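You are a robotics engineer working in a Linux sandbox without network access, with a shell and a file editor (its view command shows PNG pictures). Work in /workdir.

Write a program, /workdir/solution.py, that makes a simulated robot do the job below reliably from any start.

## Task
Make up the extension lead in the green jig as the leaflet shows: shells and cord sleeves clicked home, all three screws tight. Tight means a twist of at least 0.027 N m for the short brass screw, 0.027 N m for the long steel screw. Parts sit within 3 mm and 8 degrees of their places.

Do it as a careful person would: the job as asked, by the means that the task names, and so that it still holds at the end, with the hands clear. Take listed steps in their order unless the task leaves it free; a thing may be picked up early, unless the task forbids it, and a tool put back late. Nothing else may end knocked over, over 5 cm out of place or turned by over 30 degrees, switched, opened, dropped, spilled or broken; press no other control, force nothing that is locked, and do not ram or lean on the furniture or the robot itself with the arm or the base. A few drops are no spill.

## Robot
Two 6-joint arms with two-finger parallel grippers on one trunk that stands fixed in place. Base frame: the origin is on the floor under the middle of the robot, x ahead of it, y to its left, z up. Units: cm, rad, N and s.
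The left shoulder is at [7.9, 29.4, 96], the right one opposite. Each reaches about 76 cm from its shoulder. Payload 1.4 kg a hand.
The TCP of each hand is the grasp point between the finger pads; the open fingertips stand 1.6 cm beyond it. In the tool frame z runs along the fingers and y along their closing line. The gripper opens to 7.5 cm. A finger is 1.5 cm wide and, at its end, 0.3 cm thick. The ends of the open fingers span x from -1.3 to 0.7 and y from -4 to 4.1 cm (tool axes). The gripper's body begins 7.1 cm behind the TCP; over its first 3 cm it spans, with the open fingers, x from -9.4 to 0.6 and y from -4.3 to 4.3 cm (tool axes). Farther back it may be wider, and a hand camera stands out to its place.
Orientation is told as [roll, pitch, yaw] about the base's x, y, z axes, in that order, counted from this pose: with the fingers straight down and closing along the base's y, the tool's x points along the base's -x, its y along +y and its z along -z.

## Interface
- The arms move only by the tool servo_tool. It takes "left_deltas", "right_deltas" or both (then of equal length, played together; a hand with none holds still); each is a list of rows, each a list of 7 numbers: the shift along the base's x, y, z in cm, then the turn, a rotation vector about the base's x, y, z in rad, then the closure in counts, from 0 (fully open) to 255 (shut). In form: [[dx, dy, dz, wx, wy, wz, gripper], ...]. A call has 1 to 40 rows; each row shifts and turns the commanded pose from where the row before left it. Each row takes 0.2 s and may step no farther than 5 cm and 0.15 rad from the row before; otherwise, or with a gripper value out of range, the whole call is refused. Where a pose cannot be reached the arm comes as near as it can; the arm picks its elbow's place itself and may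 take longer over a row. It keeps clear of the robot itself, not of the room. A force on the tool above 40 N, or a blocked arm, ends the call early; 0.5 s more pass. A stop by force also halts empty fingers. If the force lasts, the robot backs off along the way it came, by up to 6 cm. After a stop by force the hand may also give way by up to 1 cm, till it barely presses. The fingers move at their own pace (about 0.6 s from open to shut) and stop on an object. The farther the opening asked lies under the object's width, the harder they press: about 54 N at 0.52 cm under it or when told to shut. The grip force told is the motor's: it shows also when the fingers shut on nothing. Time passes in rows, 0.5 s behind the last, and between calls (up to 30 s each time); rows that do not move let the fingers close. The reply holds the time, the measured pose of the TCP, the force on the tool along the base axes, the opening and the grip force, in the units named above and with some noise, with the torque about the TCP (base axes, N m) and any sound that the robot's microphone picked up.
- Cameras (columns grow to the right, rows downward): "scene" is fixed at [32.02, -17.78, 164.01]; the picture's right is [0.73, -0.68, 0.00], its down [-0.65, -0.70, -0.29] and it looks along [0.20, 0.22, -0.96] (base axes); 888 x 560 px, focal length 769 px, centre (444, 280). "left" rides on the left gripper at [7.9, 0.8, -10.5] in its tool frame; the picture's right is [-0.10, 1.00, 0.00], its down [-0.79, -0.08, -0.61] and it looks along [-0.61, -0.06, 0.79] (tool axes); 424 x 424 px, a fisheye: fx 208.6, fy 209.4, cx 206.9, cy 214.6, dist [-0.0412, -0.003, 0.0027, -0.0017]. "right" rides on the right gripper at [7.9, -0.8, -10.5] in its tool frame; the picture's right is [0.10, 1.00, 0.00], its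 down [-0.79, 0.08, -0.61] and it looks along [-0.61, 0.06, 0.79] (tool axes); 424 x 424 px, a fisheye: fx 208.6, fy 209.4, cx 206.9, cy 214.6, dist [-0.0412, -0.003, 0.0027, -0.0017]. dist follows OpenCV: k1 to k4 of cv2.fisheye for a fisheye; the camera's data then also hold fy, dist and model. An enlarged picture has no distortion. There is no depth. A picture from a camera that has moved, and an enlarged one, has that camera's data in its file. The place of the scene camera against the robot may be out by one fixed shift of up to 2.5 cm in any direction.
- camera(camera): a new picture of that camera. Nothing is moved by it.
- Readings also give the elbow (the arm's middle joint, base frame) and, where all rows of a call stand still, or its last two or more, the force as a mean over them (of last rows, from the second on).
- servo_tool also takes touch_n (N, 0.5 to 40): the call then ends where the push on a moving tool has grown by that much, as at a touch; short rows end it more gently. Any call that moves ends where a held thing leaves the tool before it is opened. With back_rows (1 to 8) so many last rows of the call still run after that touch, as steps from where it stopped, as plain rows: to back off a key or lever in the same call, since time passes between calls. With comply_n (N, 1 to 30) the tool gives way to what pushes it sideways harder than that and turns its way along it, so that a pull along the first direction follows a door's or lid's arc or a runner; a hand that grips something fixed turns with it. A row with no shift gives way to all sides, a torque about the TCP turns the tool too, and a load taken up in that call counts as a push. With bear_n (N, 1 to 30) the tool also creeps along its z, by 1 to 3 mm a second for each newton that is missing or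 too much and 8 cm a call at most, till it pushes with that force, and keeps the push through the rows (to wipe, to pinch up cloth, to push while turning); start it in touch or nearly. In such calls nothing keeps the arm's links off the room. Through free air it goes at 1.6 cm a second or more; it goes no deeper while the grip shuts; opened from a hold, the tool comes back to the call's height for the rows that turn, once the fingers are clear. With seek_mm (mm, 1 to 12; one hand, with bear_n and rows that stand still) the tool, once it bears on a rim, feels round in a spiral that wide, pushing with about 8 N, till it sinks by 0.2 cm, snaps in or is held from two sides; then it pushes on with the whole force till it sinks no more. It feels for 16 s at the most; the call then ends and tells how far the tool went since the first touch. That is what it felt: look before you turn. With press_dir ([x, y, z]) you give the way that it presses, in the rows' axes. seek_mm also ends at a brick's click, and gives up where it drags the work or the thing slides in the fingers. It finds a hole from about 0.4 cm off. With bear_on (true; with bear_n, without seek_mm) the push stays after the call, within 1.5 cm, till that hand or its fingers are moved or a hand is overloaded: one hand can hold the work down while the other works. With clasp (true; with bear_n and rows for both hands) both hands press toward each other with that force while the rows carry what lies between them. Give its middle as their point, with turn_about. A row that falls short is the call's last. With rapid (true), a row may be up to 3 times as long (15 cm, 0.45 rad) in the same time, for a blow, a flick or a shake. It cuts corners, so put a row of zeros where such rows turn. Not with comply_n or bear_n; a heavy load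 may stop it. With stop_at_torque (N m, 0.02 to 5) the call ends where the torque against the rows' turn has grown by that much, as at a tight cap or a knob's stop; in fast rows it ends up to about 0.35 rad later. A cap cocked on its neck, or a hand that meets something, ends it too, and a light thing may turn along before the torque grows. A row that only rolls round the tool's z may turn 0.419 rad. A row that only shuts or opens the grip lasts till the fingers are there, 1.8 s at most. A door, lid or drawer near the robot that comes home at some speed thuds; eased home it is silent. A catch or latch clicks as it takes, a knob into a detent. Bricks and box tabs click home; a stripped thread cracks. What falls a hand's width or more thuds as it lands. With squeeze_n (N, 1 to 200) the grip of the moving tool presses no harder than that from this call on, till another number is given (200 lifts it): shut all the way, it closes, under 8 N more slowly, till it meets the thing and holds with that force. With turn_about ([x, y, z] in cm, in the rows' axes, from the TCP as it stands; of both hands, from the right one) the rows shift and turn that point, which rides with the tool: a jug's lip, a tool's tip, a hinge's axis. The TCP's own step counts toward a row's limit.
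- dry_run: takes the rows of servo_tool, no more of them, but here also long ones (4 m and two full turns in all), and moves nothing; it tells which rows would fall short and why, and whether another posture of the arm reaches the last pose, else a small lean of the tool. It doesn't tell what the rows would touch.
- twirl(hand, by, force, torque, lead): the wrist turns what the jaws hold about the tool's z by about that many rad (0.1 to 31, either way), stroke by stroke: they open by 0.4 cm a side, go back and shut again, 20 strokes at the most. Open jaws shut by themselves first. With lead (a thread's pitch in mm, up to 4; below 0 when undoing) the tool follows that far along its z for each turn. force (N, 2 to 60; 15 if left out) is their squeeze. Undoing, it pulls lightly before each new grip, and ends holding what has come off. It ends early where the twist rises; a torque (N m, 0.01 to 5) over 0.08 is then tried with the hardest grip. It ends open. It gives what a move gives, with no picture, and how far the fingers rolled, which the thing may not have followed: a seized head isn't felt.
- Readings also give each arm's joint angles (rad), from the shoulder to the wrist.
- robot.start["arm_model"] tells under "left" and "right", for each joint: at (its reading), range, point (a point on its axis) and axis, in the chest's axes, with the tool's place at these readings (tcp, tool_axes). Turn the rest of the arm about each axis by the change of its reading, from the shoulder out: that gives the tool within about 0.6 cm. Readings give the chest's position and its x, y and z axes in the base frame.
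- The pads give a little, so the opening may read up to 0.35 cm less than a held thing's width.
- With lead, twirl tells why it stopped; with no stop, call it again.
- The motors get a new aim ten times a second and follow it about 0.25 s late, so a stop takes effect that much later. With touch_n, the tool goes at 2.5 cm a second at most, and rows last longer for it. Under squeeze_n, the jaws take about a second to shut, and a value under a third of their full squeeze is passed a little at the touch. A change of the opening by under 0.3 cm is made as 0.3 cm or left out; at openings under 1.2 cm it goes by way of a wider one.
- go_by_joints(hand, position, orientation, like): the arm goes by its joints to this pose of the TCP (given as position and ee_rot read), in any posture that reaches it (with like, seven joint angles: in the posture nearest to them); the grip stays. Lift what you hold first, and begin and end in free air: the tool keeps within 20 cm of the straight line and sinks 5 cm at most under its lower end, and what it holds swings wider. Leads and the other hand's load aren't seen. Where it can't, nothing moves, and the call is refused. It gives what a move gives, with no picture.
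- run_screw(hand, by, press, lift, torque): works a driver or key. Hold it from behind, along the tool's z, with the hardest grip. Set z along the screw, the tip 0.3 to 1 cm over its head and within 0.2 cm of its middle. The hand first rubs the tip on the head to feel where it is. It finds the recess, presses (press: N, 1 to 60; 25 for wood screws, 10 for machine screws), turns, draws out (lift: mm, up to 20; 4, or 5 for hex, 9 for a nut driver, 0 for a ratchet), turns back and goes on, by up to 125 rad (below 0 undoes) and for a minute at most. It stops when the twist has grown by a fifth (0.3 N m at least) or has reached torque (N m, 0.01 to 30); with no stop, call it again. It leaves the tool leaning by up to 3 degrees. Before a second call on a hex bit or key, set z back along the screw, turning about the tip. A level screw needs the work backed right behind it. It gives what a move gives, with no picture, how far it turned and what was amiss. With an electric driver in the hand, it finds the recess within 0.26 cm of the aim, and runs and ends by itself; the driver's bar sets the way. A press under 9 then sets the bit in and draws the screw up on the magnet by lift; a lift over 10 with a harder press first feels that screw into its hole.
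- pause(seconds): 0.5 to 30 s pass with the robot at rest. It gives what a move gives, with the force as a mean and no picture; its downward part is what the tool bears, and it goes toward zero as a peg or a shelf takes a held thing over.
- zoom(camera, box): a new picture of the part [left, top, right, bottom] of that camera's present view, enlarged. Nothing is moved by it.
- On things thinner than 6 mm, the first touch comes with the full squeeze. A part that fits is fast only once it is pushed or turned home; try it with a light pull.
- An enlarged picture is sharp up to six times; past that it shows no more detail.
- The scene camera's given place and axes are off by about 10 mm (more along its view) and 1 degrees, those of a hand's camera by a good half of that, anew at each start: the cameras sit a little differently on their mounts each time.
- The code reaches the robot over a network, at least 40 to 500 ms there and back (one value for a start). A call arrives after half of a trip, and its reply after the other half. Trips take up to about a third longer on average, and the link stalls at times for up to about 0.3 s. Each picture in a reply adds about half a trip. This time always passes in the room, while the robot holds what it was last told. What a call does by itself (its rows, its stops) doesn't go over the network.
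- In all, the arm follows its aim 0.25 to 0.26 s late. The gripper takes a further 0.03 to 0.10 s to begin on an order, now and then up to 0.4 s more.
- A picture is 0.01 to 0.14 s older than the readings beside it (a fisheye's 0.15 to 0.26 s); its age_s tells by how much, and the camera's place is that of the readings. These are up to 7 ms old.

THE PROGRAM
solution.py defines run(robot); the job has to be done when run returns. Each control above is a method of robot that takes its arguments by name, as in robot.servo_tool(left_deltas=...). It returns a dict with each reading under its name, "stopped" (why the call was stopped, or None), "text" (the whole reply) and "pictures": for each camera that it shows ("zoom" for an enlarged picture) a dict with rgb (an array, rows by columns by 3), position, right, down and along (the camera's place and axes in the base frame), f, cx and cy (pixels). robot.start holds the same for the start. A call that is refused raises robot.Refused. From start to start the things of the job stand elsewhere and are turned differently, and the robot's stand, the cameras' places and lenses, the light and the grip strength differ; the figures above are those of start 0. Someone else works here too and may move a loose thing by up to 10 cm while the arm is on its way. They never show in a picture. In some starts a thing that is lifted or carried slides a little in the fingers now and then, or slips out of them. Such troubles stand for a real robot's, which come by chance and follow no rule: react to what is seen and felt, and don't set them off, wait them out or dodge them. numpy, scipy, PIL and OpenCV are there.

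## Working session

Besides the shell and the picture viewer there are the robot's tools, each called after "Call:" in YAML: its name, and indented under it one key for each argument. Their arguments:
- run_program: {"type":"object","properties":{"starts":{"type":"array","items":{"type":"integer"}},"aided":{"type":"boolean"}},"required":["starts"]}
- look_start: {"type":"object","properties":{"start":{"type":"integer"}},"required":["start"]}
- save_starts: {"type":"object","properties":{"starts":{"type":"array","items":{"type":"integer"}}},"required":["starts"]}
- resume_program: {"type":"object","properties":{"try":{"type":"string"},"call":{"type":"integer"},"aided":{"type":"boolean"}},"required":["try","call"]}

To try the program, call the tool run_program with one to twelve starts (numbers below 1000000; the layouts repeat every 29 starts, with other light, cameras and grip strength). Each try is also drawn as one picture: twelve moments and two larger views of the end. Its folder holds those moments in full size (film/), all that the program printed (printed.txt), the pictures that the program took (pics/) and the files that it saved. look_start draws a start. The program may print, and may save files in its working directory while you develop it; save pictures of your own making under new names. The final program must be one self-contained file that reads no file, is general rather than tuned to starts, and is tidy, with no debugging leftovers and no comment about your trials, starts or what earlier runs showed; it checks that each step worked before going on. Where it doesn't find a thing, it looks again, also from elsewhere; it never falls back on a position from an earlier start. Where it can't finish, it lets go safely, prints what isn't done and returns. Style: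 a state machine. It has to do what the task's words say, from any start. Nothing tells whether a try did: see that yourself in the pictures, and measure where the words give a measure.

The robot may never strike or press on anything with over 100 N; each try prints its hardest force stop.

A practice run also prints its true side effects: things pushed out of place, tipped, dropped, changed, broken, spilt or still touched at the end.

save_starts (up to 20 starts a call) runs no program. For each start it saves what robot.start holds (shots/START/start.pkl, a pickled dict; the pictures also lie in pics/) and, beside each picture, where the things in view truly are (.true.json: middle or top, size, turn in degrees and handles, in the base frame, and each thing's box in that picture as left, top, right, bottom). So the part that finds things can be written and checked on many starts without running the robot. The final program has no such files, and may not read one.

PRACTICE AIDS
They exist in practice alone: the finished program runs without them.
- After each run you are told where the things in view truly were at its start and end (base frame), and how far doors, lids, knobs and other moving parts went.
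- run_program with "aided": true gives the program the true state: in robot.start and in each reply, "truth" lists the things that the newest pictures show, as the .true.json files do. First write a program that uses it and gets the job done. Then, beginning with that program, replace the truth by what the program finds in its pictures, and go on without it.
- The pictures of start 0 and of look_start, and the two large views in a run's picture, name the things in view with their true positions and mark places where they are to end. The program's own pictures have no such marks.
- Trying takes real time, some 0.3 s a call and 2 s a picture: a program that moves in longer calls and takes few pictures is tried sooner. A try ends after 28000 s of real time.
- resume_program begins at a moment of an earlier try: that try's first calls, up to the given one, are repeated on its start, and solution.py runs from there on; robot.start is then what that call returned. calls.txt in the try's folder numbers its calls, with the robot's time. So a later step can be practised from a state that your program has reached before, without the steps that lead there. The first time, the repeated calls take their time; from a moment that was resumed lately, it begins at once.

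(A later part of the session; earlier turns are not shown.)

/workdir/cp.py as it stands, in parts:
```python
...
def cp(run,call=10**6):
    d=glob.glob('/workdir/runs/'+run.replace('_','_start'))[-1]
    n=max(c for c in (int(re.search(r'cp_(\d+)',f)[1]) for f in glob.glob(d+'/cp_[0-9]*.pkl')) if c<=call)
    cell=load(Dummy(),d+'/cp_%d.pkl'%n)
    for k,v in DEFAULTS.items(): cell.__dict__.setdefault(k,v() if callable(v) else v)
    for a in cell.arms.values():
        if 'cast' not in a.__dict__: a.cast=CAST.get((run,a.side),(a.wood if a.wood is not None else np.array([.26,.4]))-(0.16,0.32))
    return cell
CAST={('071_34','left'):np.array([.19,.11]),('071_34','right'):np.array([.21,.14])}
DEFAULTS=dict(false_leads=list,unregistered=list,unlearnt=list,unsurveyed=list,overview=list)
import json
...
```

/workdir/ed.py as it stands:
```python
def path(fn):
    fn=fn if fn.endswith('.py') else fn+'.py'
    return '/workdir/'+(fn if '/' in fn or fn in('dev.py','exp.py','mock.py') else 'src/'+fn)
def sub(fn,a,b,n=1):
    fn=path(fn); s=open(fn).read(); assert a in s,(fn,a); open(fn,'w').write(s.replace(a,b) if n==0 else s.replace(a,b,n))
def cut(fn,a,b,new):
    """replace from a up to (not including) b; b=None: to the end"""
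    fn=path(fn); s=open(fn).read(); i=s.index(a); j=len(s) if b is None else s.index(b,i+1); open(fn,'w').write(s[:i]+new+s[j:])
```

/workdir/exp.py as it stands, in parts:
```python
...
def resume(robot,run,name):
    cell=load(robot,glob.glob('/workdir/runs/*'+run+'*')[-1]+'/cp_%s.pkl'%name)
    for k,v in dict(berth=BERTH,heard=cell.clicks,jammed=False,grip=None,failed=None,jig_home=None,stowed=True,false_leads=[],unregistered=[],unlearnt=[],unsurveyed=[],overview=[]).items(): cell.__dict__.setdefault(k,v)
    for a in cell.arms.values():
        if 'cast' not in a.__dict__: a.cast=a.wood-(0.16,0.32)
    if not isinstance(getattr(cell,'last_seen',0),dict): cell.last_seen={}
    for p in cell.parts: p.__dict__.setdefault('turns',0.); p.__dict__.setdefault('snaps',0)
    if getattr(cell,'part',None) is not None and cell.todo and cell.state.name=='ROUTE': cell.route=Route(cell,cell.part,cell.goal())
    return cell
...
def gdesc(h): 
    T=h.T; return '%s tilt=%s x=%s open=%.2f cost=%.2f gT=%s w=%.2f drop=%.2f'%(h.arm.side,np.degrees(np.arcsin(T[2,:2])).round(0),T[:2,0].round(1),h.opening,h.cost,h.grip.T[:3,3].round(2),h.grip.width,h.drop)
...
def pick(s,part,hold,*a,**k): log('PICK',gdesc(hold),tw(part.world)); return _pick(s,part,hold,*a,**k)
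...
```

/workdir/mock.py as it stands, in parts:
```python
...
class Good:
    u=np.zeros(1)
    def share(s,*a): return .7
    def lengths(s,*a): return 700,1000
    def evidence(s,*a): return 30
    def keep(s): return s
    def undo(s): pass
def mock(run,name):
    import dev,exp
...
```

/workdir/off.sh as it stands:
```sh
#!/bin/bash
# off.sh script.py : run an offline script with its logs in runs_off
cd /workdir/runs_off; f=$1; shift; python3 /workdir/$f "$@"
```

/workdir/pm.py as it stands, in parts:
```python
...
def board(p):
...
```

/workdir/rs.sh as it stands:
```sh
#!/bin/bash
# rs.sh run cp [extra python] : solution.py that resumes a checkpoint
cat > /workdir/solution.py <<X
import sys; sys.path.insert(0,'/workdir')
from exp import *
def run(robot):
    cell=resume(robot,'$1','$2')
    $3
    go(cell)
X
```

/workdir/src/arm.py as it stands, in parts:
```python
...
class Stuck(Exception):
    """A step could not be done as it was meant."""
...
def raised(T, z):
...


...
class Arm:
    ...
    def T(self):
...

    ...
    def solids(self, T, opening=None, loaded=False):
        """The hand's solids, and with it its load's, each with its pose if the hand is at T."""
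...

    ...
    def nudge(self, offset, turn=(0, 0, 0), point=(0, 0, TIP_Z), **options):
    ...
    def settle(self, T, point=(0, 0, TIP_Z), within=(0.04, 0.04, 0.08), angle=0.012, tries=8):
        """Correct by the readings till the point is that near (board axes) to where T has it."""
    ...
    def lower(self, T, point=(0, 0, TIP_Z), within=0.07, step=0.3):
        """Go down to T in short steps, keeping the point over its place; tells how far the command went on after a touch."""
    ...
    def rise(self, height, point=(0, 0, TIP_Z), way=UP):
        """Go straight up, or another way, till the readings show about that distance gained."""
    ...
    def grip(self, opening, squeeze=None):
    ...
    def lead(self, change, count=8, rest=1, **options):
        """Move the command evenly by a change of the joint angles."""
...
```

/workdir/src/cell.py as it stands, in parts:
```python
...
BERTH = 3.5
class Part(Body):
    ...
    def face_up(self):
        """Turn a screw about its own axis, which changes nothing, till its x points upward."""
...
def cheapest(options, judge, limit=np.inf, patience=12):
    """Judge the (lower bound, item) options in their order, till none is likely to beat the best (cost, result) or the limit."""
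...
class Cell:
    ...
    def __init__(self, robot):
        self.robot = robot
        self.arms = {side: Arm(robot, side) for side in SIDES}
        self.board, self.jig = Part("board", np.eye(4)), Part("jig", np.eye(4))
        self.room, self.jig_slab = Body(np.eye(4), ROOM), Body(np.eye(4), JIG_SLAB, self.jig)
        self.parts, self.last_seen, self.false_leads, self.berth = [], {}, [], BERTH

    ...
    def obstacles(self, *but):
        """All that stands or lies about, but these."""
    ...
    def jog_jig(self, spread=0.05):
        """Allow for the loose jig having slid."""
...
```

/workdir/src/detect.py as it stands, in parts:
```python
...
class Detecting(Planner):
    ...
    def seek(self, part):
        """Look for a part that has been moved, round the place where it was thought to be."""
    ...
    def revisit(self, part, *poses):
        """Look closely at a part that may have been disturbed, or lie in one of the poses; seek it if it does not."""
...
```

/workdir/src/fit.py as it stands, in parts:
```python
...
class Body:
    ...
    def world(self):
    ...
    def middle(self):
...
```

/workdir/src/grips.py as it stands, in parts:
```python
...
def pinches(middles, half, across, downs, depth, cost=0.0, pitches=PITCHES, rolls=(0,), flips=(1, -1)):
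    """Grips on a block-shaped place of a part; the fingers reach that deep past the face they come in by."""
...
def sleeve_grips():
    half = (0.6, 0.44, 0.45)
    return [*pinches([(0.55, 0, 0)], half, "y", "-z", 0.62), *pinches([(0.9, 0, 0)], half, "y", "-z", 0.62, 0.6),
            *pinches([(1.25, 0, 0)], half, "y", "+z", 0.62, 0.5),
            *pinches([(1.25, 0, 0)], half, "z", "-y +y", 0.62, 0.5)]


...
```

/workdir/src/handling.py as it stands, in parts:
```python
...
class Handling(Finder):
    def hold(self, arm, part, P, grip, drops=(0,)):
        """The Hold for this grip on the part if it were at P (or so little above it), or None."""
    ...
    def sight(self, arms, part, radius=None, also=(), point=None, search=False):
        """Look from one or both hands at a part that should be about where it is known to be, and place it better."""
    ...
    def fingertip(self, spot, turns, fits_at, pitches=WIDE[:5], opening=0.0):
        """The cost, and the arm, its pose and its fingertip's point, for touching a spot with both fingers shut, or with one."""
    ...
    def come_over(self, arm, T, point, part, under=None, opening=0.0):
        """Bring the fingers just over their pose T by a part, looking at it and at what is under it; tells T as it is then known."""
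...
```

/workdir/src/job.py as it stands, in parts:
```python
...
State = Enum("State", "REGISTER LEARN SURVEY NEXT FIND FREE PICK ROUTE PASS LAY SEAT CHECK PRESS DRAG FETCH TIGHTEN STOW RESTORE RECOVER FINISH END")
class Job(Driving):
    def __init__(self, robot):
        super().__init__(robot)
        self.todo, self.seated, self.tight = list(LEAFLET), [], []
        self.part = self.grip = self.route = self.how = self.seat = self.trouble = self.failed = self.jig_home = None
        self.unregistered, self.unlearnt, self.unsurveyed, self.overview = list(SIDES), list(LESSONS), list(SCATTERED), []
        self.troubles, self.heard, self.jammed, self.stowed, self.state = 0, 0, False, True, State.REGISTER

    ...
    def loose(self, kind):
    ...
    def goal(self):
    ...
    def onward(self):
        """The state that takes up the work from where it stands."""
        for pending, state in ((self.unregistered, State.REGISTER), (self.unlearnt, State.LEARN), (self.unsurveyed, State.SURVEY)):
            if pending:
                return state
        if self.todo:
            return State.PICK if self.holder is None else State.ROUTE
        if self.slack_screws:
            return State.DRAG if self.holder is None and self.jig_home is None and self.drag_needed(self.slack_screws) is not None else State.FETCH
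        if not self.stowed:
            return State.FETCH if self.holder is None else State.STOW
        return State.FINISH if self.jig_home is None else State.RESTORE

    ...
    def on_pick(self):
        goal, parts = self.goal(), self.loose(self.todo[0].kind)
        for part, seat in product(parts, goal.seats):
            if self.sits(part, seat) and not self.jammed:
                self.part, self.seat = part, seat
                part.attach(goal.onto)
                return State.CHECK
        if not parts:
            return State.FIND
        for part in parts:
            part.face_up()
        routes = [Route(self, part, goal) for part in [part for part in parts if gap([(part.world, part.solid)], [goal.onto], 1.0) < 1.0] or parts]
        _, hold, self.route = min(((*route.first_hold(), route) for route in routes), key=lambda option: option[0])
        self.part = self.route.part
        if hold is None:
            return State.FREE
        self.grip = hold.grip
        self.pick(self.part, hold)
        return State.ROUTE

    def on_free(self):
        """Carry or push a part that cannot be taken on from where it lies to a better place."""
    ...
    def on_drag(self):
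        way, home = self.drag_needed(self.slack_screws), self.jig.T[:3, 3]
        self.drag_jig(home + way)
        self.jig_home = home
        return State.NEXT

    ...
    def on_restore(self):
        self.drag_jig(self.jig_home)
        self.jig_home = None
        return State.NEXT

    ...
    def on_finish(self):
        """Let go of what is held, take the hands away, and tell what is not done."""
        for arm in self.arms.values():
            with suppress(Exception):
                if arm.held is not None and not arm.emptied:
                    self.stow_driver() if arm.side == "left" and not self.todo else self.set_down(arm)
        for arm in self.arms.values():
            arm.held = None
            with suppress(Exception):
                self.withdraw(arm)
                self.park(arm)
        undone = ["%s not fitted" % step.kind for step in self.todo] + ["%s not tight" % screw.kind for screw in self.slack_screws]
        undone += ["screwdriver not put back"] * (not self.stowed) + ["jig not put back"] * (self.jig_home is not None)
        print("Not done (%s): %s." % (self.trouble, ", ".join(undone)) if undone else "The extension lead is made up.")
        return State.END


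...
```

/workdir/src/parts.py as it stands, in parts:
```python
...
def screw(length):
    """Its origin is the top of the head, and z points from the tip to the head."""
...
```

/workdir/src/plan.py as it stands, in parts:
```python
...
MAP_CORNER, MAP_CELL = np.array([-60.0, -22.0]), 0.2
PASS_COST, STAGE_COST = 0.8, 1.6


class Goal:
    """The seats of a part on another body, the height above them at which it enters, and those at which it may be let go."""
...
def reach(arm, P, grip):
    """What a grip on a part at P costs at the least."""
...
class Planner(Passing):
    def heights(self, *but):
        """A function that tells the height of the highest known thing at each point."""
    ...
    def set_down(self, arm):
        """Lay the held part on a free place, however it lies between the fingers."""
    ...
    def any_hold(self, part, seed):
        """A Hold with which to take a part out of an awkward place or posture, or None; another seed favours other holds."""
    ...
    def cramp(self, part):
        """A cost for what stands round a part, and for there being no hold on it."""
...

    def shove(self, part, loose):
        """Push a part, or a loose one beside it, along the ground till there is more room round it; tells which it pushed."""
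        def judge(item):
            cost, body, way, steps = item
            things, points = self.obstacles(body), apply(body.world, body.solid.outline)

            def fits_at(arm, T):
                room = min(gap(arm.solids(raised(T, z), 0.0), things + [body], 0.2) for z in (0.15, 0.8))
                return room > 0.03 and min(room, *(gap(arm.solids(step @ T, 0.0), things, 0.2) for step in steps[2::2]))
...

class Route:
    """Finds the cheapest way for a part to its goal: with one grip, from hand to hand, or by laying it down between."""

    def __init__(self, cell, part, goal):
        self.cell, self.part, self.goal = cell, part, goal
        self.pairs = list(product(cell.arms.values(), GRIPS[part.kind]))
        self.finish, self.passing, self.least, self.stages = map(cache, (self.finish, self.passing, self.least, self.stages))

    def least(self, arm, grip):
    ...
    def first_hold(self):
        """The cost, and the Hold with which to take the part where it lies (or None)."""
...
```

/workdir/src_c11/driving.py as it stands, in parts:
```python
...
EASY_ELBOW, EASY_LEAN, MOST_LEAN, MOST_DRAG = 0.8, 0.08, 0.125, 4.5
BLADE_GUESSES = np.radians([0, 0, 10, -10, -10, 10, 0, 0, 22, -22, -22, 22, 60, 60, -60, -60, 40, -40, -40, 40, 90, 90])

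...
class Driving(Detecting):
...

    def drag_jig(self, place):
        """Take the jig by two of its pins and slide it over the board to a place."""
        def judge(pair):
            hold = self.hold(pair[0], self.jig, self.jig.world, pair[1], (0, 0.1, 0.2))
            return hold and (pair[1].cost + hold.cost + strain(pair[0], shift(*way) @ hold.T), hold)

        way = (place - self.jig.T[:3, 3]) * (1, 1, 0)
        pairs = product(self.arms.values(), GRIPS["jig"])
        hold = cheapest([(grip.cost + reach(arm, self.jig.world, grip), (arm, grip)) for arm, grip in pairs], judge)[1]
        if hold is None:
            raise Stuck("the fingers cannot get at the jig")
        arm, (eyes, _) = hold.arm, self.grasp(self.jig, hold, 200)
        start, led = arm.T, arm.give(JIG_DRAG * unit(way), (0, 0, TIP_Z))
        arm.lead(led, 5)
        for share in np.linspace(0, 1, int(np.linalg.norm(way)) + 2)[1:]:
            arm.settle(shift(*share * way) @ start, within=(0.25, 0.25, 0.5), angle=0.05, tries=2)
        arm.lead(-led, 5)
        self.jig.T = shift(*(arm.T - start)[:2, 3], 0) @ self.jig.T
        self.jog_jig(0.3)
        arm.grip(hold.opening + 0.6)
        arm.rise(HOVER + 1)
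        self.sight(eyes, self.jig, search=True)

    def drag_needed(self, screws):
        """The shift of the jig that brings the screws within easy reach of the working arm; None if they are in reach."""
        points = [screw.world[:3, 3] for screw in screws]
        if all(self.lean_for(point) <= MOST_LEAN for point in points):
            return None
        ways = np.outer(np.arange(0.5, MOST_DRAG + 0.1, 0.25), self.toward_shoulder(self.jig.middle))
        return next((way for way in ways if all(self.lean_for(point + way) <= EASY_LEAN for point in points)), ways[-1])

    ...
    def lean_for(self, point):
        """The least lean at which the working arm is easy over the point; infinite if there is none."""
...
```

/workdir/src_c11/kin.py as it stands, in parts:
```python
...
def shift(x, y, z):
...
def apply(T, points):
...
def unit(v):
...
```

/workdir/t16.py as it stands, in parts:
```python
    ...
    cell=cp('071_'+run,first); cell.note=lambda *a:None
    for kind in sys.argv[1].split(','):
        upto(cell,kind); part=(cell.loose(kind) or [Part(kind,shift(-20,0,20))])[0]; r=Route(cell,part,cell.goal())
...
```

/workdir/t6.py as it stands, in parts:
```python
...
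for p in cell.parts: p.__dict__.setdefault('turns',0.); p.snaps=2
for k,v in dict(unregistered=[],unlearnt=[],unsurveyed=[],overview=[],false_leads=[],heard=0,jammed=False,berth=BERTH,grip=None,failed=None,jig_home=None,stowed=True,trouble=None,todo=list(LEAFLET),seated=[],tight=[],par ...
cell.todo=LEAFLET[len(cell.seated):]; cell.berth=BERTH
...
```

```bash
cd /workdir; cat > e1.py <<'EOF'
from ed import *
sub('grips.py','''*pinches([(0.9, 0, 0)], half, "y", "-z", 0.62, 0.6),
''','''*pinches([(0.9, 0, 0), (1.15, 0, 0)], half, "y", "-z", 0.62, 0.6),
''')
sub('driving.py','''    def drag_jig(self, place):
        """Take the jig by two of its pins and slide it over the board to a place."""''','''    def drag_jig(self, way):
        """Take the jig by two of its pins and slide it that way over the board."""''')
sub('driving.py','''        way = (place - self.jig.T[:3, 3]) * (1, 1, 0)
''','')
sub('driving.py','''        self.jig.T = shift(*(arm.T - start)[:2, 3], 0) @ self.jig.T
''','''        moved = (arm.T - start)[:3, 3] * (1, 1, 0)
        self.jig.T, self.dragged = shift(*moved) @ self.jig.T, self.dragged + moved
''')
sub('driving.py','''    def drag_needed(self, screws):
        """The shift of the jig that brings the screws within easy reach of the working arm; None if they are in reach."""
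        points = [screw.world[:3, 3] for screw in screws]
        if all(self.lean_for(point) <= MOST_LEAN for point in points):
''','''    def drag_needed(self):
        """The shift of the jig that brings the screws' places within easy reach of the working arm; None if they are in reach."""
        points = apply(self.jig.world, SCREW_PLACES)
        if np.linalg.norm(self.dragged) > 1.5 or all(self.lean_for(point) <= MOST_LEAN for point in points):
''')
sub('driving.py','np.arange(0.5, MOST_DRAG + 0.1, 0.25)','np.arange(2.0, MOST_DRAG + 0.1, 0.25)')
sub('driving.py','''BLADE_GUESSES =''','''SCREW_PLACES = np.array([(x, BLOCK_Y, 3.7) for x in BLOCK_SCREWS] + [(PLUG_X + PLUG_SCREW, PLUG_Y, 3.0)])
BLADE_GUESSES =''')
sub('cell.py','''self.false_leads, self.berth = [], {}, [], BERTH''','''self.false_leads, self.berth, self.dragged = [], {}, [], BERTH, np.zeros(3)''')
sub('job.py',' = self.failed = self.jig_home = None',' = self.failed = None')
sub('job.py','''        if self.todo:
            return State.PICK if self.holder is None else State.ROUTE
        if self.slack_screws:
            return State.DRAG if self.holder is None and self.jig_home is None and self.drag_needed(self.slack_screws) is not None else State.FETCH
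''','''        if self.part is None and (self.todo or self.slack_screws) and self.drag_needed() is not None:
            return State.DRAG
        if self.todo:
            return State.PICK if self.holder is None else State.ROUTE
        if self.slack_screws:
            return State.FETCH
''')
sub('job.py','return State.FINISH if self.jig_home is None else State.RESTORE','return State.RESTORE if np.linalg.norm(self.dragged) > 1.5 else State.FINISH')
sub('job.py','''        way, home = self.drag_needed(self.slack_screws), self.jig.T[:3, 3]
        self.drag_jig(home + way)
        self.jig_home = home
        return State.NEXT''','''        self.drag_jig(self.drag_needed())
        return self.onward()''')
sub('job.py','''        self.drag_jig(self.jig_home)
        self.jig_home = None
        return State.NEXT''','''        self.drag_jig(-self.dragged)
        return self.onward()''')
sub('job.py','(self.jig_home is not None)','int(np.linalg.norm(self.dragged) > 1.5)')
sub('driving.py','''        self.sight(eyes, self.jig, search=True)
''','''        self.sight(eyes, self.jig, search=True)
        if np.linalg.norm(moved - way) > 1.5:
            raise Stuck("the jig does not slide")
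''')
sub('./exp.py','dict(berth=BERTH,','dict(berth=BERTH,dragged=np.zeros(3),')
sub('./t6.py','dict(unregistered=[],','dict(dragged=np.zeros(3),unregistered=[],')
sub('./cp.py','DEFAULTS=dict(','DEFAULTS=dict(dragged=lambda:np.zeros(3),heard=0,jammed=False,')
sub('./mock.py','    u=np.zeros(1)\n','    u=np.zeros(1); views=[]\n')
sub('./t16.py','''    for kind in sys''','''    cell.dragged=np.zeros(3); way=cell.drag_needed(); print('drag',way)
    if way is not None: cell.jig.T=shift(*way)@cell.jig.T
    for kind in sys''')
EOF
python3 e1.py; ./off.sh t16.py "prong,white sleeve" 39,30,31,35,38,41 | cut -c1-130
```

```text
drag None
39 prong [48. -2.] 14 0.7l39+ 0.8l31+ 0.9l33+ 0.9l41 1.0l5+ 1.0r8 1.1l3+ 1.1r10 1.2l13
39 white sleeve [48. -2.] 12 0.8r30+ 0.9r36+ 1.0r32+ 1.0r34+ 1.1r38+ 1.3r22+ 1.4r24+ 1.4r35+ 1.4r40+
drag [ 2.322 -3.855 -0.   ]
30 prong [54. -2.] 13 0.6r2 0.6r30 0.7r28 0.9r0 1.0r32 1.1l33+ 1.2l5+ 1.2r10 1.4r12
30 white sleeve [54. -2.] 12 0.7r30+ 0.8r28+ 1.0r32+ 1.0r34+ 1.1r36+ 1.2r38+ 1.3r15+ 1.3r29+ 1.4r22+
drag None
31 prong [49. -2.] 18 0.7l39 0.7r2 0.8l31 0.8l41 0.8r30 0.9l33 0.9l37 1.0l5 1.1r10
31 white sleeve [49. -2.] 14 0.7r30+ 0.8r28+ 1.0r32+ 1.0r34+ 1.1r36+ 1.2r38+ 1.4r22+ 1.4r40+ 1.5r15+
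drag [ 2.16 -3.66 -0.  ]
35 prong [53. -3.] 13 0.6r2 0.7r28 0.7r30 0.9r0 1.0l33 1.0r32 1.1l5 1.1r10 1.2r8
35 white sleeve [53. -3.] 13 0.7r30+ 0.8r28+ 1.0r32+ 1.0r34+ 1.0r36+ 1.1r38+ 1.2r29+ 1.3r15+ 1.3r22+
drag [ 2.319 -3.856 -0.   ]
38 prong [53. -2.] 13 0.5r2+ 0.5r28 0.6r30 0.7r0+ 1.0r32 1.1l33 1.1r8 1.1r10 1.2l5
38 white sleeve [53. -2.] 13 0.7r30+ 0.8r28+ 1.0r32+ 1.0r34+ 1.0r36+ 1.1r15+ 1.1r29+ 1.1r38+ 1.3r22+
drag [ 0.684 -1.879 -0.   ]
41 prong [ 55. -13.] 13 0.5r28 0.6r2 0.7r0 0.7r30 1.0r32 1.1r8 1.1r29 1.2r10 1.3r36
41 white sleeve [ 55. -13.] 13 0.8r30+ 0.9r28+ 1.1r32 1.1r36+ 1.2r15+ 1.2r29+ 1.2r34 1.3r38+ 1.4r22+
```

```bash
cd /workdir; cat > e1.py <<'EOF'
from ed import *
s=open('src/driving.py').read()
a=s.index("        arm.lead(led, 5)\n        for share"); b=s.index("        arm.rise(HOVER + 1)")
s=s[:a]+'''        try:
            arm.lead(led, 5)
            for share in np.linspace(0, 1, int(np.linalg.norm(way)) + 2)[1:]:
                arm.settle(shift(*share * way) @ start, within=(0.25, 0.25, 0.5), angle=0.05, tries=2)
            arm.lead(-led, 5)
        finally:
            moved = (arm.T - start)[:3, 3] * (1, 1, 0)
            self.jig.T, self.dragged = shift(*moved) @ self.jig.T, self.dragged + moved
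            self.jog_jig(0.3)
            arm.grip(hold.opening + 0.6)
'''+s[b:]
open('src/driving.py','w').write(s)
EOF
python3 e1.py; cat > t17.py <<'EOF'
from cp import *
from multiprocessing import Pool
def job(rc):
    run,call=rc; cell=cp(run,call); cell.note=lambda *a:None; out=[]
    for part in cell.loose(cell.wanted):
        t=time.process_time(); part.face_up(); r=Route(cell,part,cell.goal()); cost,h=r.first_hold()
        s='%s %s %s route %.1f %s'%(run,part.kind,part.middle.round(1),cost,gdesc(h)[:60] if h else None)
        if h is None:
            h=cell.any_hold(part,1); s+=' | any %s rough=%s'%(gdesc(h)[:60] if h else None,h and h.grip.rough)
        out.append(s+' t%.0f'%(time.process_time()-t))
    return '\n'.join(out)
for s in Pool(2).map(job,(('071_33',410),('071_38',368),('071_36',1045),('071_41',521),('071_35',1310),('071_31',470),('071_40',982)),1): print(re.sub(' +',' ',s))
EOF
./off.sh t17.py
```

```text
071_33 prong [-21.4 -12.3 -0.7] route 4.8 left tilt=[-1. 0.] x=[-0.3 -1. ] open=1.50 cost=0.00 gT=[-0 t10
071_38 prong [-7.9 9. 0.2] route inf None | any left tilt=[-36. -0.] x=[-0.1 -0.8] open=1.62 cost=0.26 gT=[ rough=True t1
071_36 steel screw [-32.7 -10. -0.8] route 4.8 left tilt=[8. 0.] x=[ 0.6 -0.8] open=0.98 cost=0.68 gT=[1.47 t17
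071_41 prong [-11.4 -11. -0.7] route inf None | any None rough=None t12
071_35 steel screw [ 4.2 -6.5 0.2] route inf None | any None rough=None t29
071_31 prong [-0.8 4.4 1.8] route 7.7 right tilt=[-22. -1.] x=[ 0.4 -0.8] open=1.50 cost=0.42 gT= t8
071_40 prong [-5.8 1.3 1.7] route 9.4 right tilt=[-1. -1.] x=[-0.9 -0.3] open=1.50 cost=1.54 gT=[- t8
```

```bash
cd /workdir; cat > t18.py <<'EOF'
from cp import *
from multiprocessing import Pool
class Done(Exception): pass
def job(rc):
    run,call=rc; cell=cp(run,call); out=[]
    def note(*a):
        if a[0]=='shove': out.append(a); raise Done
    cell.note=note; part=cell.loose(cell.wanted)[0]; t=time.process_time()
    for k in range(3):
        try: cell.shove(part,[p for p in cell.parts if p not in cell.seated and p.kind in GRIPS])
        except Done:
            part.T=shift(*out[-1][2])@part.T; part.face_up(); c,h=Route(cell,part,cell.goal()).first_hold(); a=h or cell.any_hold(part,1); out.append((c,bool(a)))
            if a: break
        except Stuck as e: out.append(e); break
    return run,part.middle,part.T[:3,0],part.T[:3,2],out,time.process_time()-t
for s in Pool(2).map(job,(('071_41',521),('071_35',1310)),1): print(s)
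EOF
./off.sh t18.py
```

```text
('071_41', array([-11.407, -11.024,  -0.724]), array([-0.974, -0.224,  0.027]), array([ 0.224, -0.974, -0.017]), [Stuck('the fingers cannot get at the prong')], 1.493822572)
('071_35', array([ 4.248, -6.457,  0.196]), array([-0.152,  0.14 , -0.978]), array([-0.956, -0.273,  0.11 ]), [Stuck('the fingers cannot get at the steel screw')], 18.465797369)
```

```bash
cd /workdir; cat > e1.py <<'EOF'
from ed import *
s=open('src/plan.py').read()
a=s.index("    def shove(self, part, loose):"); b=s.index("class Route:")
s=s[:a]+'''    def shover(self, body, way, steps, ground):
        """The cost and a Shove that takes a body through the steps: by a fingertip behind it, or else by one that bears on it."""
        def fits_at(arm, T):
            room = min(gap(arm.solids(raised(T, z), 0.0), things + [body] * (not on_top), 0.2) for z in (0.15 * (not on_top), 0.8))
            return room > 0.03 and min(room, *(gap(arm.solids(step @ T, 0.0), things, 0.2) for step in steps[2::2]))

        things, points, across = self.obstacles(body), apply(body.world, body.solid.outline), np.cross(UP, way)
        turns, length = np.arctan2(way[1], way[0]) + np.radians([90, 180, 270]), steps[-1][:3, 3] @ way
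        back, on_top = np.r_[body.middle[:2], ground + 0.06] + way * ((points - body.middle) @ way).min(), False
        for aside, behind in product((0, 0.3, -0.3, 0.55, -0.55), (0.55, 0.9)):
            cost, how = self.fingertip(back + aside * across - behind * way, turns, fits_at, WIDE)
            if how is not None:
                return 0.3 * cost + 0.5 * abs(aside), Shove(body, way * (length + behind - 0.3), on_top, *how)
        on_top = True
        for ahead, aside in product((0, 0.15, 0.3), (0, 0.4, -0.4, 0.8, -0.8)):
            spot = body.middle + aside * across + ahead * way
            under = points[(np.abs((points - spot) @ way) < 0.2) & (np.abs((points - spot) @ across) < 0.4)]
            if len(under) and under[:, 2].max() > body.middle[2] + 0.1:
                cost, how = self.fingertip(np.r_[spot[:2], under[:, 2].max()], turns, fits_at)
                if how is not None:
                    return 0.3 + 0.3 * cost + 0.5 * abs(aside) + ahead, Shove(body, way * length, on_top, *how)
        return np.inf, None

    def best_shove(self, part, loose):
        """The Shove of a part, or of a loose one beside it, that makes most room round the part; or None."""
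        def judge(item):
            cost, body, way, steps = item
            extra, shove = self.shover(body, way, steps, height(body.middle))
            return shove and (cost + extra, shove)

        options, height = [], self.heights(*loose)
        for body in (b for b in loose if b is part or gap([(part.world, part.solid)], [b], 1.0) < 1.0):
            start, things = body.T, self.obstacles(body)
            along = start[:3, 2] if "screw" in body.kind else start[:3, 0]
            for turn, length in product(np.arange(8) * np.pi / 4, (0.6, 1.5, 2.7, 4.2)):
                way = rz(turn) @ unit(along * (1, 1, 0))
                steps = [shift(*t * way + 0.12 * UP) for t in np.arange(0, length + 0.1, 0.3)]
                rooms = [gap([(step @ start, body.solid)], things, 0.1) for step in steps]
                track = body.middle + np.outer(np.arange(0.3, length + 0.4, 0.3), way)
                if min(rooms) > rooms[0] - 0.03 and np.ptp(height(track)) < 0.1 and track[-1, 1] > min(TABLE_EDGE + 0.6, track[0, 1]):
                    body.T = shift(*length * way) @ start
                    cost = self.cramp(part) + 0.08 * length + 0.3 * abs(np.sin(2 * turn))
                    options.append((cost, (cost, body, way, steps)))
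                    body.T = start
        return cheapest(options, judge, patience=3)[1]

    def shove(self, body, way, on_top, arm, T, point):
        """Slide a body over the ground with the shut fingers."""
        self.note("shove", body.kind, way, on_top, arm.side, T[:3, 0], T[:3, 2])
        T = self.come_over(arm, T, point, body)
        idle = arm.lower(raised(T, -0.4 if on_top else -0.1), point)
        arm.nudge((0.4 if on_top else 1) * idle * UP, step=0.5)
        T = shift(*(T - arm.T)[:2, 3], 0) @ arm.T
        for share in np.linspace(0, 1, int(np.linalg.norm(way) / 0.5) + 2)[1:]:
            arm.settle(shift(*share * way) @ T, point, within=(0.15, 0.15, 0.1), angle=0.04, tries=2 + 2 * on_top)
        arm.nudge(-0.4 * unit(way))
        arm.rise(HOVER)
        body.T = shift(*way / 2) @ body.T


'''+s[b:]
s=s.replace('''PASS_COST, STAGE_COST = 0.8, 1.6
''','''PASS_COST, STAGE_COST = 0.8, 1.6

Shove = namedtuple("Shove", "body way on_top arm T point")
''')
open('src/plan.py','w').write(s)
sub('job.py','''        if hold is None:
            self.seek(self.shove(self.part, [part for part in self.parts if part not in self.seated and part.kind in GRIPS]))
        else:
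            self.pick(self.part, hold)
            self.set_down(hold.arm)
            self.revisit(self.part)
        return State.PICK''','''        if hold is not None:
            self.pick(self.part, hold)
            self.set_down(hold.arm)
            self.revisit(self.part)
            return State.PICK
        shove = self.best_shove(self.part, [part for part in self.parts if part not in self.seated and part.kind in GRIPS])
        if shove is None:
            raise Stuck("the fingers cannot get at the %s" % self.part.kind)
        self.shove(*shove)
        self.seek(shove.body)
        return State.PICK''')
EOF
python3 e1.py; cat > t18.py <<'EOF'
from cp import *
from multiprocessing import Pool
def job(rc):
    run,call=rc; cell=cp(run,call); out=[]
    cell.note=lambda *a:None; part=cell.loose(cell.wanted)[0]; t=time.process_time()
    for k in range(3):
        s=cell.best_shove(part,[p for p in cell.parts if p not in cell.seated and p.kind in GRIPS])
        if s is None: break
        out.append((s.way,s.on_top,s.arm.side,s.T[:3,0],s.T[:3,2]))
        part.T=shift(*s.way)@part.T; part.face_up(); c,h=Route(cell,part,cell.goal()).first_hold(); a=h or cell.any_hold(part,1); out.append((c,bool(a)))
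        if a: break
    return run,part.middle,out,time.process_time()-t
for s in Pool(2).map(job,(('071_41',521),('071_35',1310)),1): print(s)
EOF
./off.sh t18.py; grep -n "prong" runs/071_start41/log.txt | grep -E "==|trouble|shove|found|route|PICK|TRUE" | cut -c1-140 | head -30
```

```text
('071_41', array([-15.5  , -11.967,  -0.724]), [(array([-4.093, -0.943,  0.   ]), True, 'left', array([-0.953, -0.22 , -0.208]), array([ 0.203,  0.047, -0.978])), (np.float64(7.121860871993562), True)], 14.818494029)
('071_35', array([ 4.659, -7.899,  0.196]), [(array([ 0.412, -1.442,  0.   ]), True, 'right', array([0.962, 0.274, 0.   ]), array([ 0.,  0., -1.])), (np.float64(2.3883869328727982), True)], 33.118772962)
52:[138 314s] found prong 38.695 0.65 [ -8.876 -11.225  -0.719  -0.25   -0.017  -2.998]
58:[150 342s] found prong -9.806 0.574 [-11.416  -7.444   1.138   0.56   -2.898  -0.204]
60:[150 342s] found prong 7.717 0.603 [-11.356  -7.525   1.023  -0.741   0.155  -2.75 ]
66:[162 382s] found prong -1.968 0.401 [-27.918   3.281  -0.252   0.428  -0.031   1.998]
68:[162 382s] found prong -0.277 0.375 [-28.083   4.065  -0.114  -1.612  -2.068   1.184]
74:[175 428s] found prong -6.271 0.425 [-27.733   3.247   0.214  -1.005  -1.5     1.49 ]
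76:[175 428s] found prong 0.985 0.274 [-28.354   3.977  -0.181   2.038  -1.44   -0.333]
82:[187 466s] found prong 9.023 0.006 [-13.079   0.752   0.633   1.284  -1.169  -1.258]
147:[316 708s] == NEXT prong real 1350 cpu 237
149:[316 708s] == PICK prong real 1350 cpu 237
150:[316 708s] route prong inf
151:[316 708s] == SHOVE prong real 1351 cpu 237
152:[316 708s] shove prong [-2.924 -0.391  0.   ] left [-0.969 -0.13  -0.208] [ 0.206  0.028 -0.978]
162:[354 774s] found prong 10.322 0.649 [ -8.938 -11.053  -0.605  -0.173   0.008  -2.973]
164:[354 774s] found prong 13.932 0.662 [ -8.914 -11.086  -0.707   0.008  -2.835  -1.229]
165:[354 774s] == PICK prong real 1450 cpu 260
166:[354 774s] route prong inf
167:[354 774s] == SHOVE prong real 1450 cpu 261
168:[354 774s] shove prong [-1.749 -0.044  0.   ] left [-0.978 -0.025 -0.208] [ 0.208  0.005 -0.978]
172:[362 806s] trouble the prong is not where it was
173:[362 806s] == RECOVER prong real 1465 cpu 263
185:[392 864s] found prong 37.123 0.662 [ -8.983 -11.108  -0.688  -0.26   -0.007  -3.02 ]
186:[392 864s] == PICK prong real 1541 cpu 280
187:[392 864s] route prong inf
188:[392 864s] == SHOVE prong real 1542 cpu 281
189:[392 864s] shove prong [-4.423 -0.492  0.   ] left [-0.908 -0.101 -0.407] [ 0.404  0.045 -0.914]
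199:[438 943s] found prong 19.545 0.511 [-10.596 -10.922  -0.354   0.105  -2.978   0.052]
201:[438 943s] found prong 17.833 0.631 [-10.584 -10.958  -0.62   -0.187   0.038  -3.009]
202:[438 943s] == PICK prong real 1638 cpu 301
203:[438 943s] route prong inf
```

```bash
cd /workdir; python3 - <<'EOF'
from ed import *
sub('plan.py','return 0.3 + 0.3 * cost + 0.5 * abs(aside) + ahead,','return 0.4 * length + 0.3 * cost + 0.5 * abs(aside) + ahead,')
EOF
./off.sh t18.py | head -1; sed -n '/^LIMIT/,$p' dev.py | head -5; sed -n 29,55p dev.py; ./rs.sh 071_start41 316 'cell.state=State.PICK; LIMIT[:]=[900,"rail"]; DUMP[0]=False'
```

```text
('071_41', array([-11.272, -11.609,  -0.724]), [(array([ 0.135, -0.585,  0.   ]), True, 'right', array([ 0.953,  0.22 , -0.208]), array([-0.203, -0.047, -0.978])), (np.float64(7.55201678313678), True)], 13.875451809000001)
LIMIT=[1500]; HOOK=[None]; DUMP=[True]; LOG=None; N=[0]; ROB=[None]; T0=time.time()
def log(*a):
    global LOG
    if LOG is None: LOG=open('log.txt','w'); os.makedirs('dbg',exist_ok=True)
    print('[%d %.0fs]'%(ROB[0].calls if ROB[0] else 0,ROB[0].t if ROB[0] else 0),*[(np.round(x,3) if isinstance(x,(float,np.floating,np.ndarray)) else x) for x in a],file=LOG,flush=True)
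def note(self,what,*a):
    if len(a)>=2 and isinstance(a[1],Fit):
        arm,fit=a[:2]; N[0]+=1
        seen=list(dict.fromkeys(r[0] for r in fit.tally)); L=fit.lengths
        log(what,'#%d'%N[0],arm.side[0],'/'.join('%.2f'%fit.share(None,v[0]) for v in fit.views),'u2=%.0f'%(fit.u@fit.u),' '.join('%s:%.2f/%d(%.0f)'%(short(b).replace(' shell','').replace(' ','_'),fit.share(b),L(b)[1],fit.evidence(b)) for b in seen if b in fit.free[:2] or short(b) in ('jig','f')),'|',' '.join(short(b)[0]+':'+','.join('%.2f'%v if k<3 else '%.1f'%v for k,v in enumerate(tw(inv(s)@b.T))) for s,b in list(zip(fit.start,fit.free))[:3] if not any(b is v[0].camera for v in fit.views) and np.abs(tw(inv(s)@b.T)).max()>0 or what=='camera'),*a[2:])
        if DUMP[0]:
            fr={}
            def frozen(b):
                if id(b) not in fr: fr[id(b)]=Body(b.world,b.solid); fr[id(b)].kind=short(b)
                return fr[id(b)]
            Pk(open('dbg/%04d.pkl'%N[0],'wb')).dump([(dict(rgb=sh.rgb,f=sh.f,cx=sh.c[0]+.5,cy=sh.c[1]+.5),sh.camera.world,[frozen(b) for b in seen_],[frozen(b) for b in scr if b.solid in SOLIDS.values() or b.solid in FINGERS.values()]) for sh,seen_,scr in fit.views])
        ims=[overlay(sh,seen,scr,label='#%d %s %.2f'%(N[0],what,fit.share())) for sh,seen,scr in fit.views]
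        Image.fromarray(np.hstack(ims)).save('dbg/%04d.jpg'%N[0],quality=92)
    elif what=='state':
        log('==',a[0],self.todo[0].kind if self.todo else '','real %.0f cpu %.0f'%(time.time()-T0,time.process_time()))
        if a[0] in ('NEXT','PRESS','CHECK','FETCH','TIGHTEN','STOW','RECOVER','FIND','PICK','ROUTE'):
            r,h,self.route,self.how=self.route,self.how,None,None; save(self,'%d'%ROB[0].calls,False); self.route,self.how=r,h
        if HOOK[0]: HOOK[0](self)
        if time.time()-T0>LIMIT[0] or a[0] in LIMIT[1:] or a[0]=='NEXT' and self.wanted in LIMIT[1:]: raise Enough
    elif what=='closeups':
        N[0]+=1; log('closeups #%d'%N[0]); r,h,self.route,self.how=self.route,self.how,None,None; Pk(open('dbg/cu%04d.pkl'%N[0],'wb')).dump(((self,*a),0)); self.route,self.how=r,h
    elif what!='travel':
        log(what,*a)
        if what=='trouble' and not isinstance(a[0],Stuck):
            import traceback; log('CRASH',''.join(traceback.format_exception(a[0]))[-900:])
        if what=='trouble' and 'is to be seen' in str(a[0]) or time.time()-T0>LIMIT[0]+400: raise Enough
Cell.note=note
```

Call:
resume_program:
  try: "071_start41"
  call: 316
  aided: true

```text
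start 41: the program ran to its end; ended at 1988 s after 585 calls; force stops 0; side effects: none; picture: runs/077_start41/film.png
truly, at the start (base frame, cm): brass prong middle [42.6, -3.2, 72.3], turned 98.0 degrees; brass contact rail middle [46.0, 14.5, 73.5], turned -176.0 degrees; brass prong middle [46.3, -0.5, 73.8], turned 112.0 degrees; brass contact rail middle [47.1, 26.1, 72.5], turned 115.0 degrees; white lower shell middle [60.8, -0.5, 74.0], turned -90.0 degrees; cream lower shell middle [61.0, 8.5, 74.0], turned -90.0 degrees; white upper shell middle [54.6, -0.5, 74.0], turned -90.0 degrees; cream upper shell middle [54.3, 8.5, 73.6], turned -90.0 degrees; white cord sleeve middle [57.0, -26.1, 74.0], turned -90.0 degrees; black cord sleeve middle [51.2, -26.6, 74.0], turned -90.0 degrees; green jig middle [53.8, -12.0, 74.4], turned -90.0 degrees; pliers handle middle [59.7, 59.4, 81.0], turned to 0.0 degrees (shut 0.0, open 36.0); lead work board middle [53.8, -15.0, 74.6], turned -90.0 degrees; steel pliers middle [60.2, 58.2, 80.9], turned -90.0 degrees; extension cord middle [48.2, 48.2, 67.3]; black screwdriver middle [61.6, 67.0, 81.4], turned 95.0 degrees
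truly, at the end (base frame, cm): brass prong middle [54.8, -12.6, 75.1], turned -93.0 degrees; brass contact rail middle [46.2, 14.5, 73.5], turned -176.0 degrees; brass prong middle [54.4, -7.8, 74.7], turned -136.0 degrees; brass contact rail middle [47.1, 26.1, 72.5], turned 115.0 degrees; white lower shell middle [55.7, -14.9, 74.9], turned -92.0 degrees; cream lower shell middle [49.9, -12.5, 75.0], turned -91.0 degrees; white upper shell middle [54.8, -0.5, 74.0], turned -90.0 degrees; cream upper shell middle [54.5, 8.5, 73.6], turned -90.0 degrees; white cord sleeve middle [57.1, -26.1, 74.0], turned -90.0 degrees; black cord sleeve middle [51.2, -26.6, 74.0], turned -90.0 degrees; short grey cord middle [53.8, -39.6, 73.3]; yellow flat screwdriver middle [60.3, 16.8, 79.7], turned -90.0 degrees; green jig middle [52.5, -12.6, 74.4], turned -91.0 degrees; lead work board middle [54.0, -15.0, 74.6], turned -90.0 degrees; extension cord middle [48.2, 48.2, 67.3]; three-way socket block middle [68.7, 32.3, 73.0], turned -171.0 degrees
truly, parts that move: pliers handle turns from 0 (shut) to 36 (open) degrees: 0 at the start, 0 to 0 on the way, 0 at the end; outlet switch turns from -12 (shut) to 12 (open) degrees: -12 at the start, -12 to -12 on the way, -12 at the end
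Not done (out of the right arm's reach): prong not fitted, rail not fitted, rail not fitted, black sleeve not fitted, white sleeve not fitted, cream upper shell not fitted, white upper shell not fitted, steel screw not fitted, steel screw not fitted, brass screw not fitted, jig not put back.
```

```bash
cd /workdir; grep -vE "look #|examined|spotter|travel" runs/077_start41/log.txt | sed -E 's/ +/ /g' | cut -c1-150 | head -80
```

```text
[316 708s] == PICK prong real 0 cpu 3
[316 708s] route prong inf
[316 708s] == FREE prong real 0 cpu 3
[316 708s] PICK left tilt=[-48. -0.] x=[ 0.1 -0.7] open=3.85 cost=0.63 gT=[0.23 1.13 1.38] w=2.75 drop=0.20 [ -8.88 -11.23 -0.72 -14.35 -0.96 -171.8 ]
[339 756s] shut [-0.045 -0.082 -0.057 0.003 -0.012 0.006] 0.0 2.745 0.0
[342 762s] trouble the fingers missed the prong
[342 762s] == RECOVER prong real 32 cpu 14
[355 788s] closeups #6
[355 788s] found prong -5.51 0.4 [ -8.234 -10.804 -0.643 -0.311 0.118 -3.095]
[355 788s] found prong 31.627 0.714 [ -7.459 -10.939 -0.665 -0.27 -0.009 -3.111]
[355 788s] == PICK prong real 54 cpu 27
[355 788s] route prong inf
[355 788s] == FREE prong real 55 cpu 28
[355 788s] shove prong [ 0.011 -0.6 0. ] True right [1. 0.019 0. ] [ 0. 0. -1.]
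[388 855s] clues prong [(47, -7, -10), (14, -11, -7)]
[400 878s] closeups #15
[400 878s] found prong 34.567 0.696 [ -7.444 -10.999 -0.585 -0.26 0.012 -3.11 ]
[400 878s] == PICK prong real 116 cpu 55
[400 878s] route prong inf
[400 878s] == FREE prong real 116 cpu 56
[400 878s] PICK right tilt=[-48. -0.] x=[ 0. -0.7] open=3.85 cost=0.40 gT=[0.23 1.13 1.39] w=2.75 drop=0.08 [ -7.44 -11. -0.58 -14.9 0.7 -178.18]
[421 928s] shut [ 0.031 -0.028 0.04 0.016 -0.014 -0.006] 0.26 2.746 19.3
[425 932s] outbid #20 r 0.36/0.67 u2=81 jig:0.49/597(24) prong:0.29/635(5) f:0.82/443(46) f:0.82/195(27) | p:-0.04,0.01,0.01,0.1,0.6,0.6 h:0.00,-0.06,
[450 984s] closeups #24
[450 984s] found prong 16.6 0.706 [-3.637 1.485 1.768 -0.238 0. -3.083]
[450 984s] found prong 21.872 0.706 [-3.623 1.489 1.638 -0.243 0.004 -3.081]
[450 984s] == PICK prong real 185 cpu 86
[450 984s] route prong 3.192
[450 984s] PICK right tilt=[21. 0.] x=[-0.9 -0. ] open=1.50 cost=0.46 gT=[-0.48 0. 1.67] w=0.40 drop=0.08 [ -3.62 1.49 1.64 -13.92 0.22 -176.51]
[464 1029s] shut [-0.028 -0.076 0.061 0.001 0. 0.002] 0.3 0.4 24.3
[466 1033s] == ROUTE prong real 208 cpu 96
[472 1054s] step LAY 2.46 False
[472 1054s] == LAY prong real 224 cpu 103
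[472 1054s] PUT right tilt=[21. 2.] x=[-0.9 -0. ] open=1.50 cost=0.00 gT=[-0.71 0.1 1.62] w=0.40 drop=0.00 [ 2. -8.5 0.24 14.38 -0. 179.42]
[495 1092s] put (array([ 0.041, 0.019, -0.103]), array([-0.001, -0.005, -0.006])) [0.395 0.303 0.502]
[499 1095s] seat prong [ 0.009 -0.013 0.096 0.013 0.028 -0.007]
[499 1095s] == PICK prong real 247 cpu 110
[499 1095s] route prong 0.658
[499 1095s] PICK right tilt=[4. 1.] x=[ 1. -0.] open=1.50 cost=0.05 gT=[-0.22 0. 1.67] w=0.40 drop=0.00 [ 2.01 -8.49 0.33 11.84 1.25 179.26]
[514 1121s] shut [ 0.14 0.085 0.009 -0.005 -0.003 -0. ] 0.3 0.4 21.2
[515 1124s] == ROUTE prong real 261 cpu 115
[522 1145s] step SEAT 0.227 False
[522 1145s] == SEAT prong real 273 cpu 119
[522 1145s] PUT right tilt=[12. 4.] x=[-1. 0.] open=1.50 cost=0.23 gT=[-0.49 -0.1 1.71] w=0.40 drop=0.00 [-2.25 -0.95 0.55 0. 0. 0. ]
[551 1188s] put (array([ 0.086, -0.125, -0.05 ]), array([-0.005, -0.002, -0. ])) [-0.824 1.388 2.399]
[553 1188s] proud 0.099 [ 0.109 0.175 0.104 0.003 0.007 -0.003]
[557 1193s] seat prong [ 0.083 0.087 -0.02 0.035 -0.096 -0.031]
[557 1193s] == CHECK prong real 304 cpu 130
[557 1193s] TRUE [-0. 2.3 2.1 -2. 5. ] est [-0.02 2.33 2.11]
[557 1193s] check prong [ 0.083 0.087 -0.02 0.035 -0.096 -0.031] 0.11
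[557 1193s] == NEXT prong real 304 cpu 130
[557 1193s] TRUE [-0. 2.3 2.1 -2. 5. ] est [-0.02 2.33 2.11]
[557 1193s] == DRAG prong real 305 cpu 130
[570 1219s] shut [ 0.029 -0.138 0.186 0.007 -0.001 0.006] 4.55 4.6 58.2
[582 1233s] == PICK prong real 330 cpu 140
[582 1233s] == FIND prong real 330 cpu 140
[591 1254s] clues prong []
[619 1290s] clues prong [(15, -11, -7), (12, -11, -7)]
[631 1318s] closeups #56
[631 1318s] found prong 28.273 0.719 [-11.203 -7.381 0.345 -0.883 1.631 -1.653]
[631 1318s] == PICK prong real 382 cpu 163
[631 1318s] route prong 9.193
[631 1318s] PICK left tilt=[-23. -0.] x=[-0.5 -0.8] open=0.84 cost=0.98 gT=[-0.59 -1.54 0.15] w=0.40 drop=0.08 [-11.2 -7.38 0.35 -50.61 93.46 -94.69]
[664 1379s] shut [-0.138 0.006 0.078 -0.001 -0.004 -0.001] 0.3 0.4 17.1
[666 1384s] == ROUTE prong real 420 cpu 175
[672 1400s] step LAY 6.605 True
[672 1400s] == LAY prong real 433 cpu 182
[672 1400s] PUT left tilt=[-24. -0.] x=[ 0.5 -0.8] open=1.50 cost=0.03 gT=[-0.59 -1.54 0.15] w=0.40 drop=0.00 [-20.5 -5. 0.25 -80.93 46.72 -46.72]
[689 1434s] put (array([-0.034, 0.126, -0.017]), array([ 0.002, -0. , 0.004])) [-0.29 0.375 1.409]
[694 1439s] seat prong [ 0.174 0.014 -0.164 -0.041 0.001 -0.021]
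[694 1439s] == PICK prong real 454 cpu 190
[694 1439s] route prong 4.814
[694 1439s] PICK left tilt=[11. -2.] x=[-0.5 0.9] open=1.80 cost=0.02 gT=[ 1.42 -1.53 0. ] w=0.70 drop=0.00 [-20.55 -5.23 0.24 -83.57 47.18 -47. ]
[696 1453s] detour right 0.0 3 [1.5 3.896] [1.5 6.496]
[714 1484s] shut [ 0.052 0.064 0.116 -0.005 0.007 -0.002] 0.63 0.7 39.4
[716 1489s] == ROUTE prong real 484 cpu 203
[722 1511s] step PASS 4.465 True
[722 1511s] == PASS prong real 500 cpu 211
[745 1567s] taken [-0.026 0.044 -0.028 -0.001 -0.002 0.003] 0.3 0.4 19.3
[747 1571s] == ROUTE prong real 542 cpu 231
```

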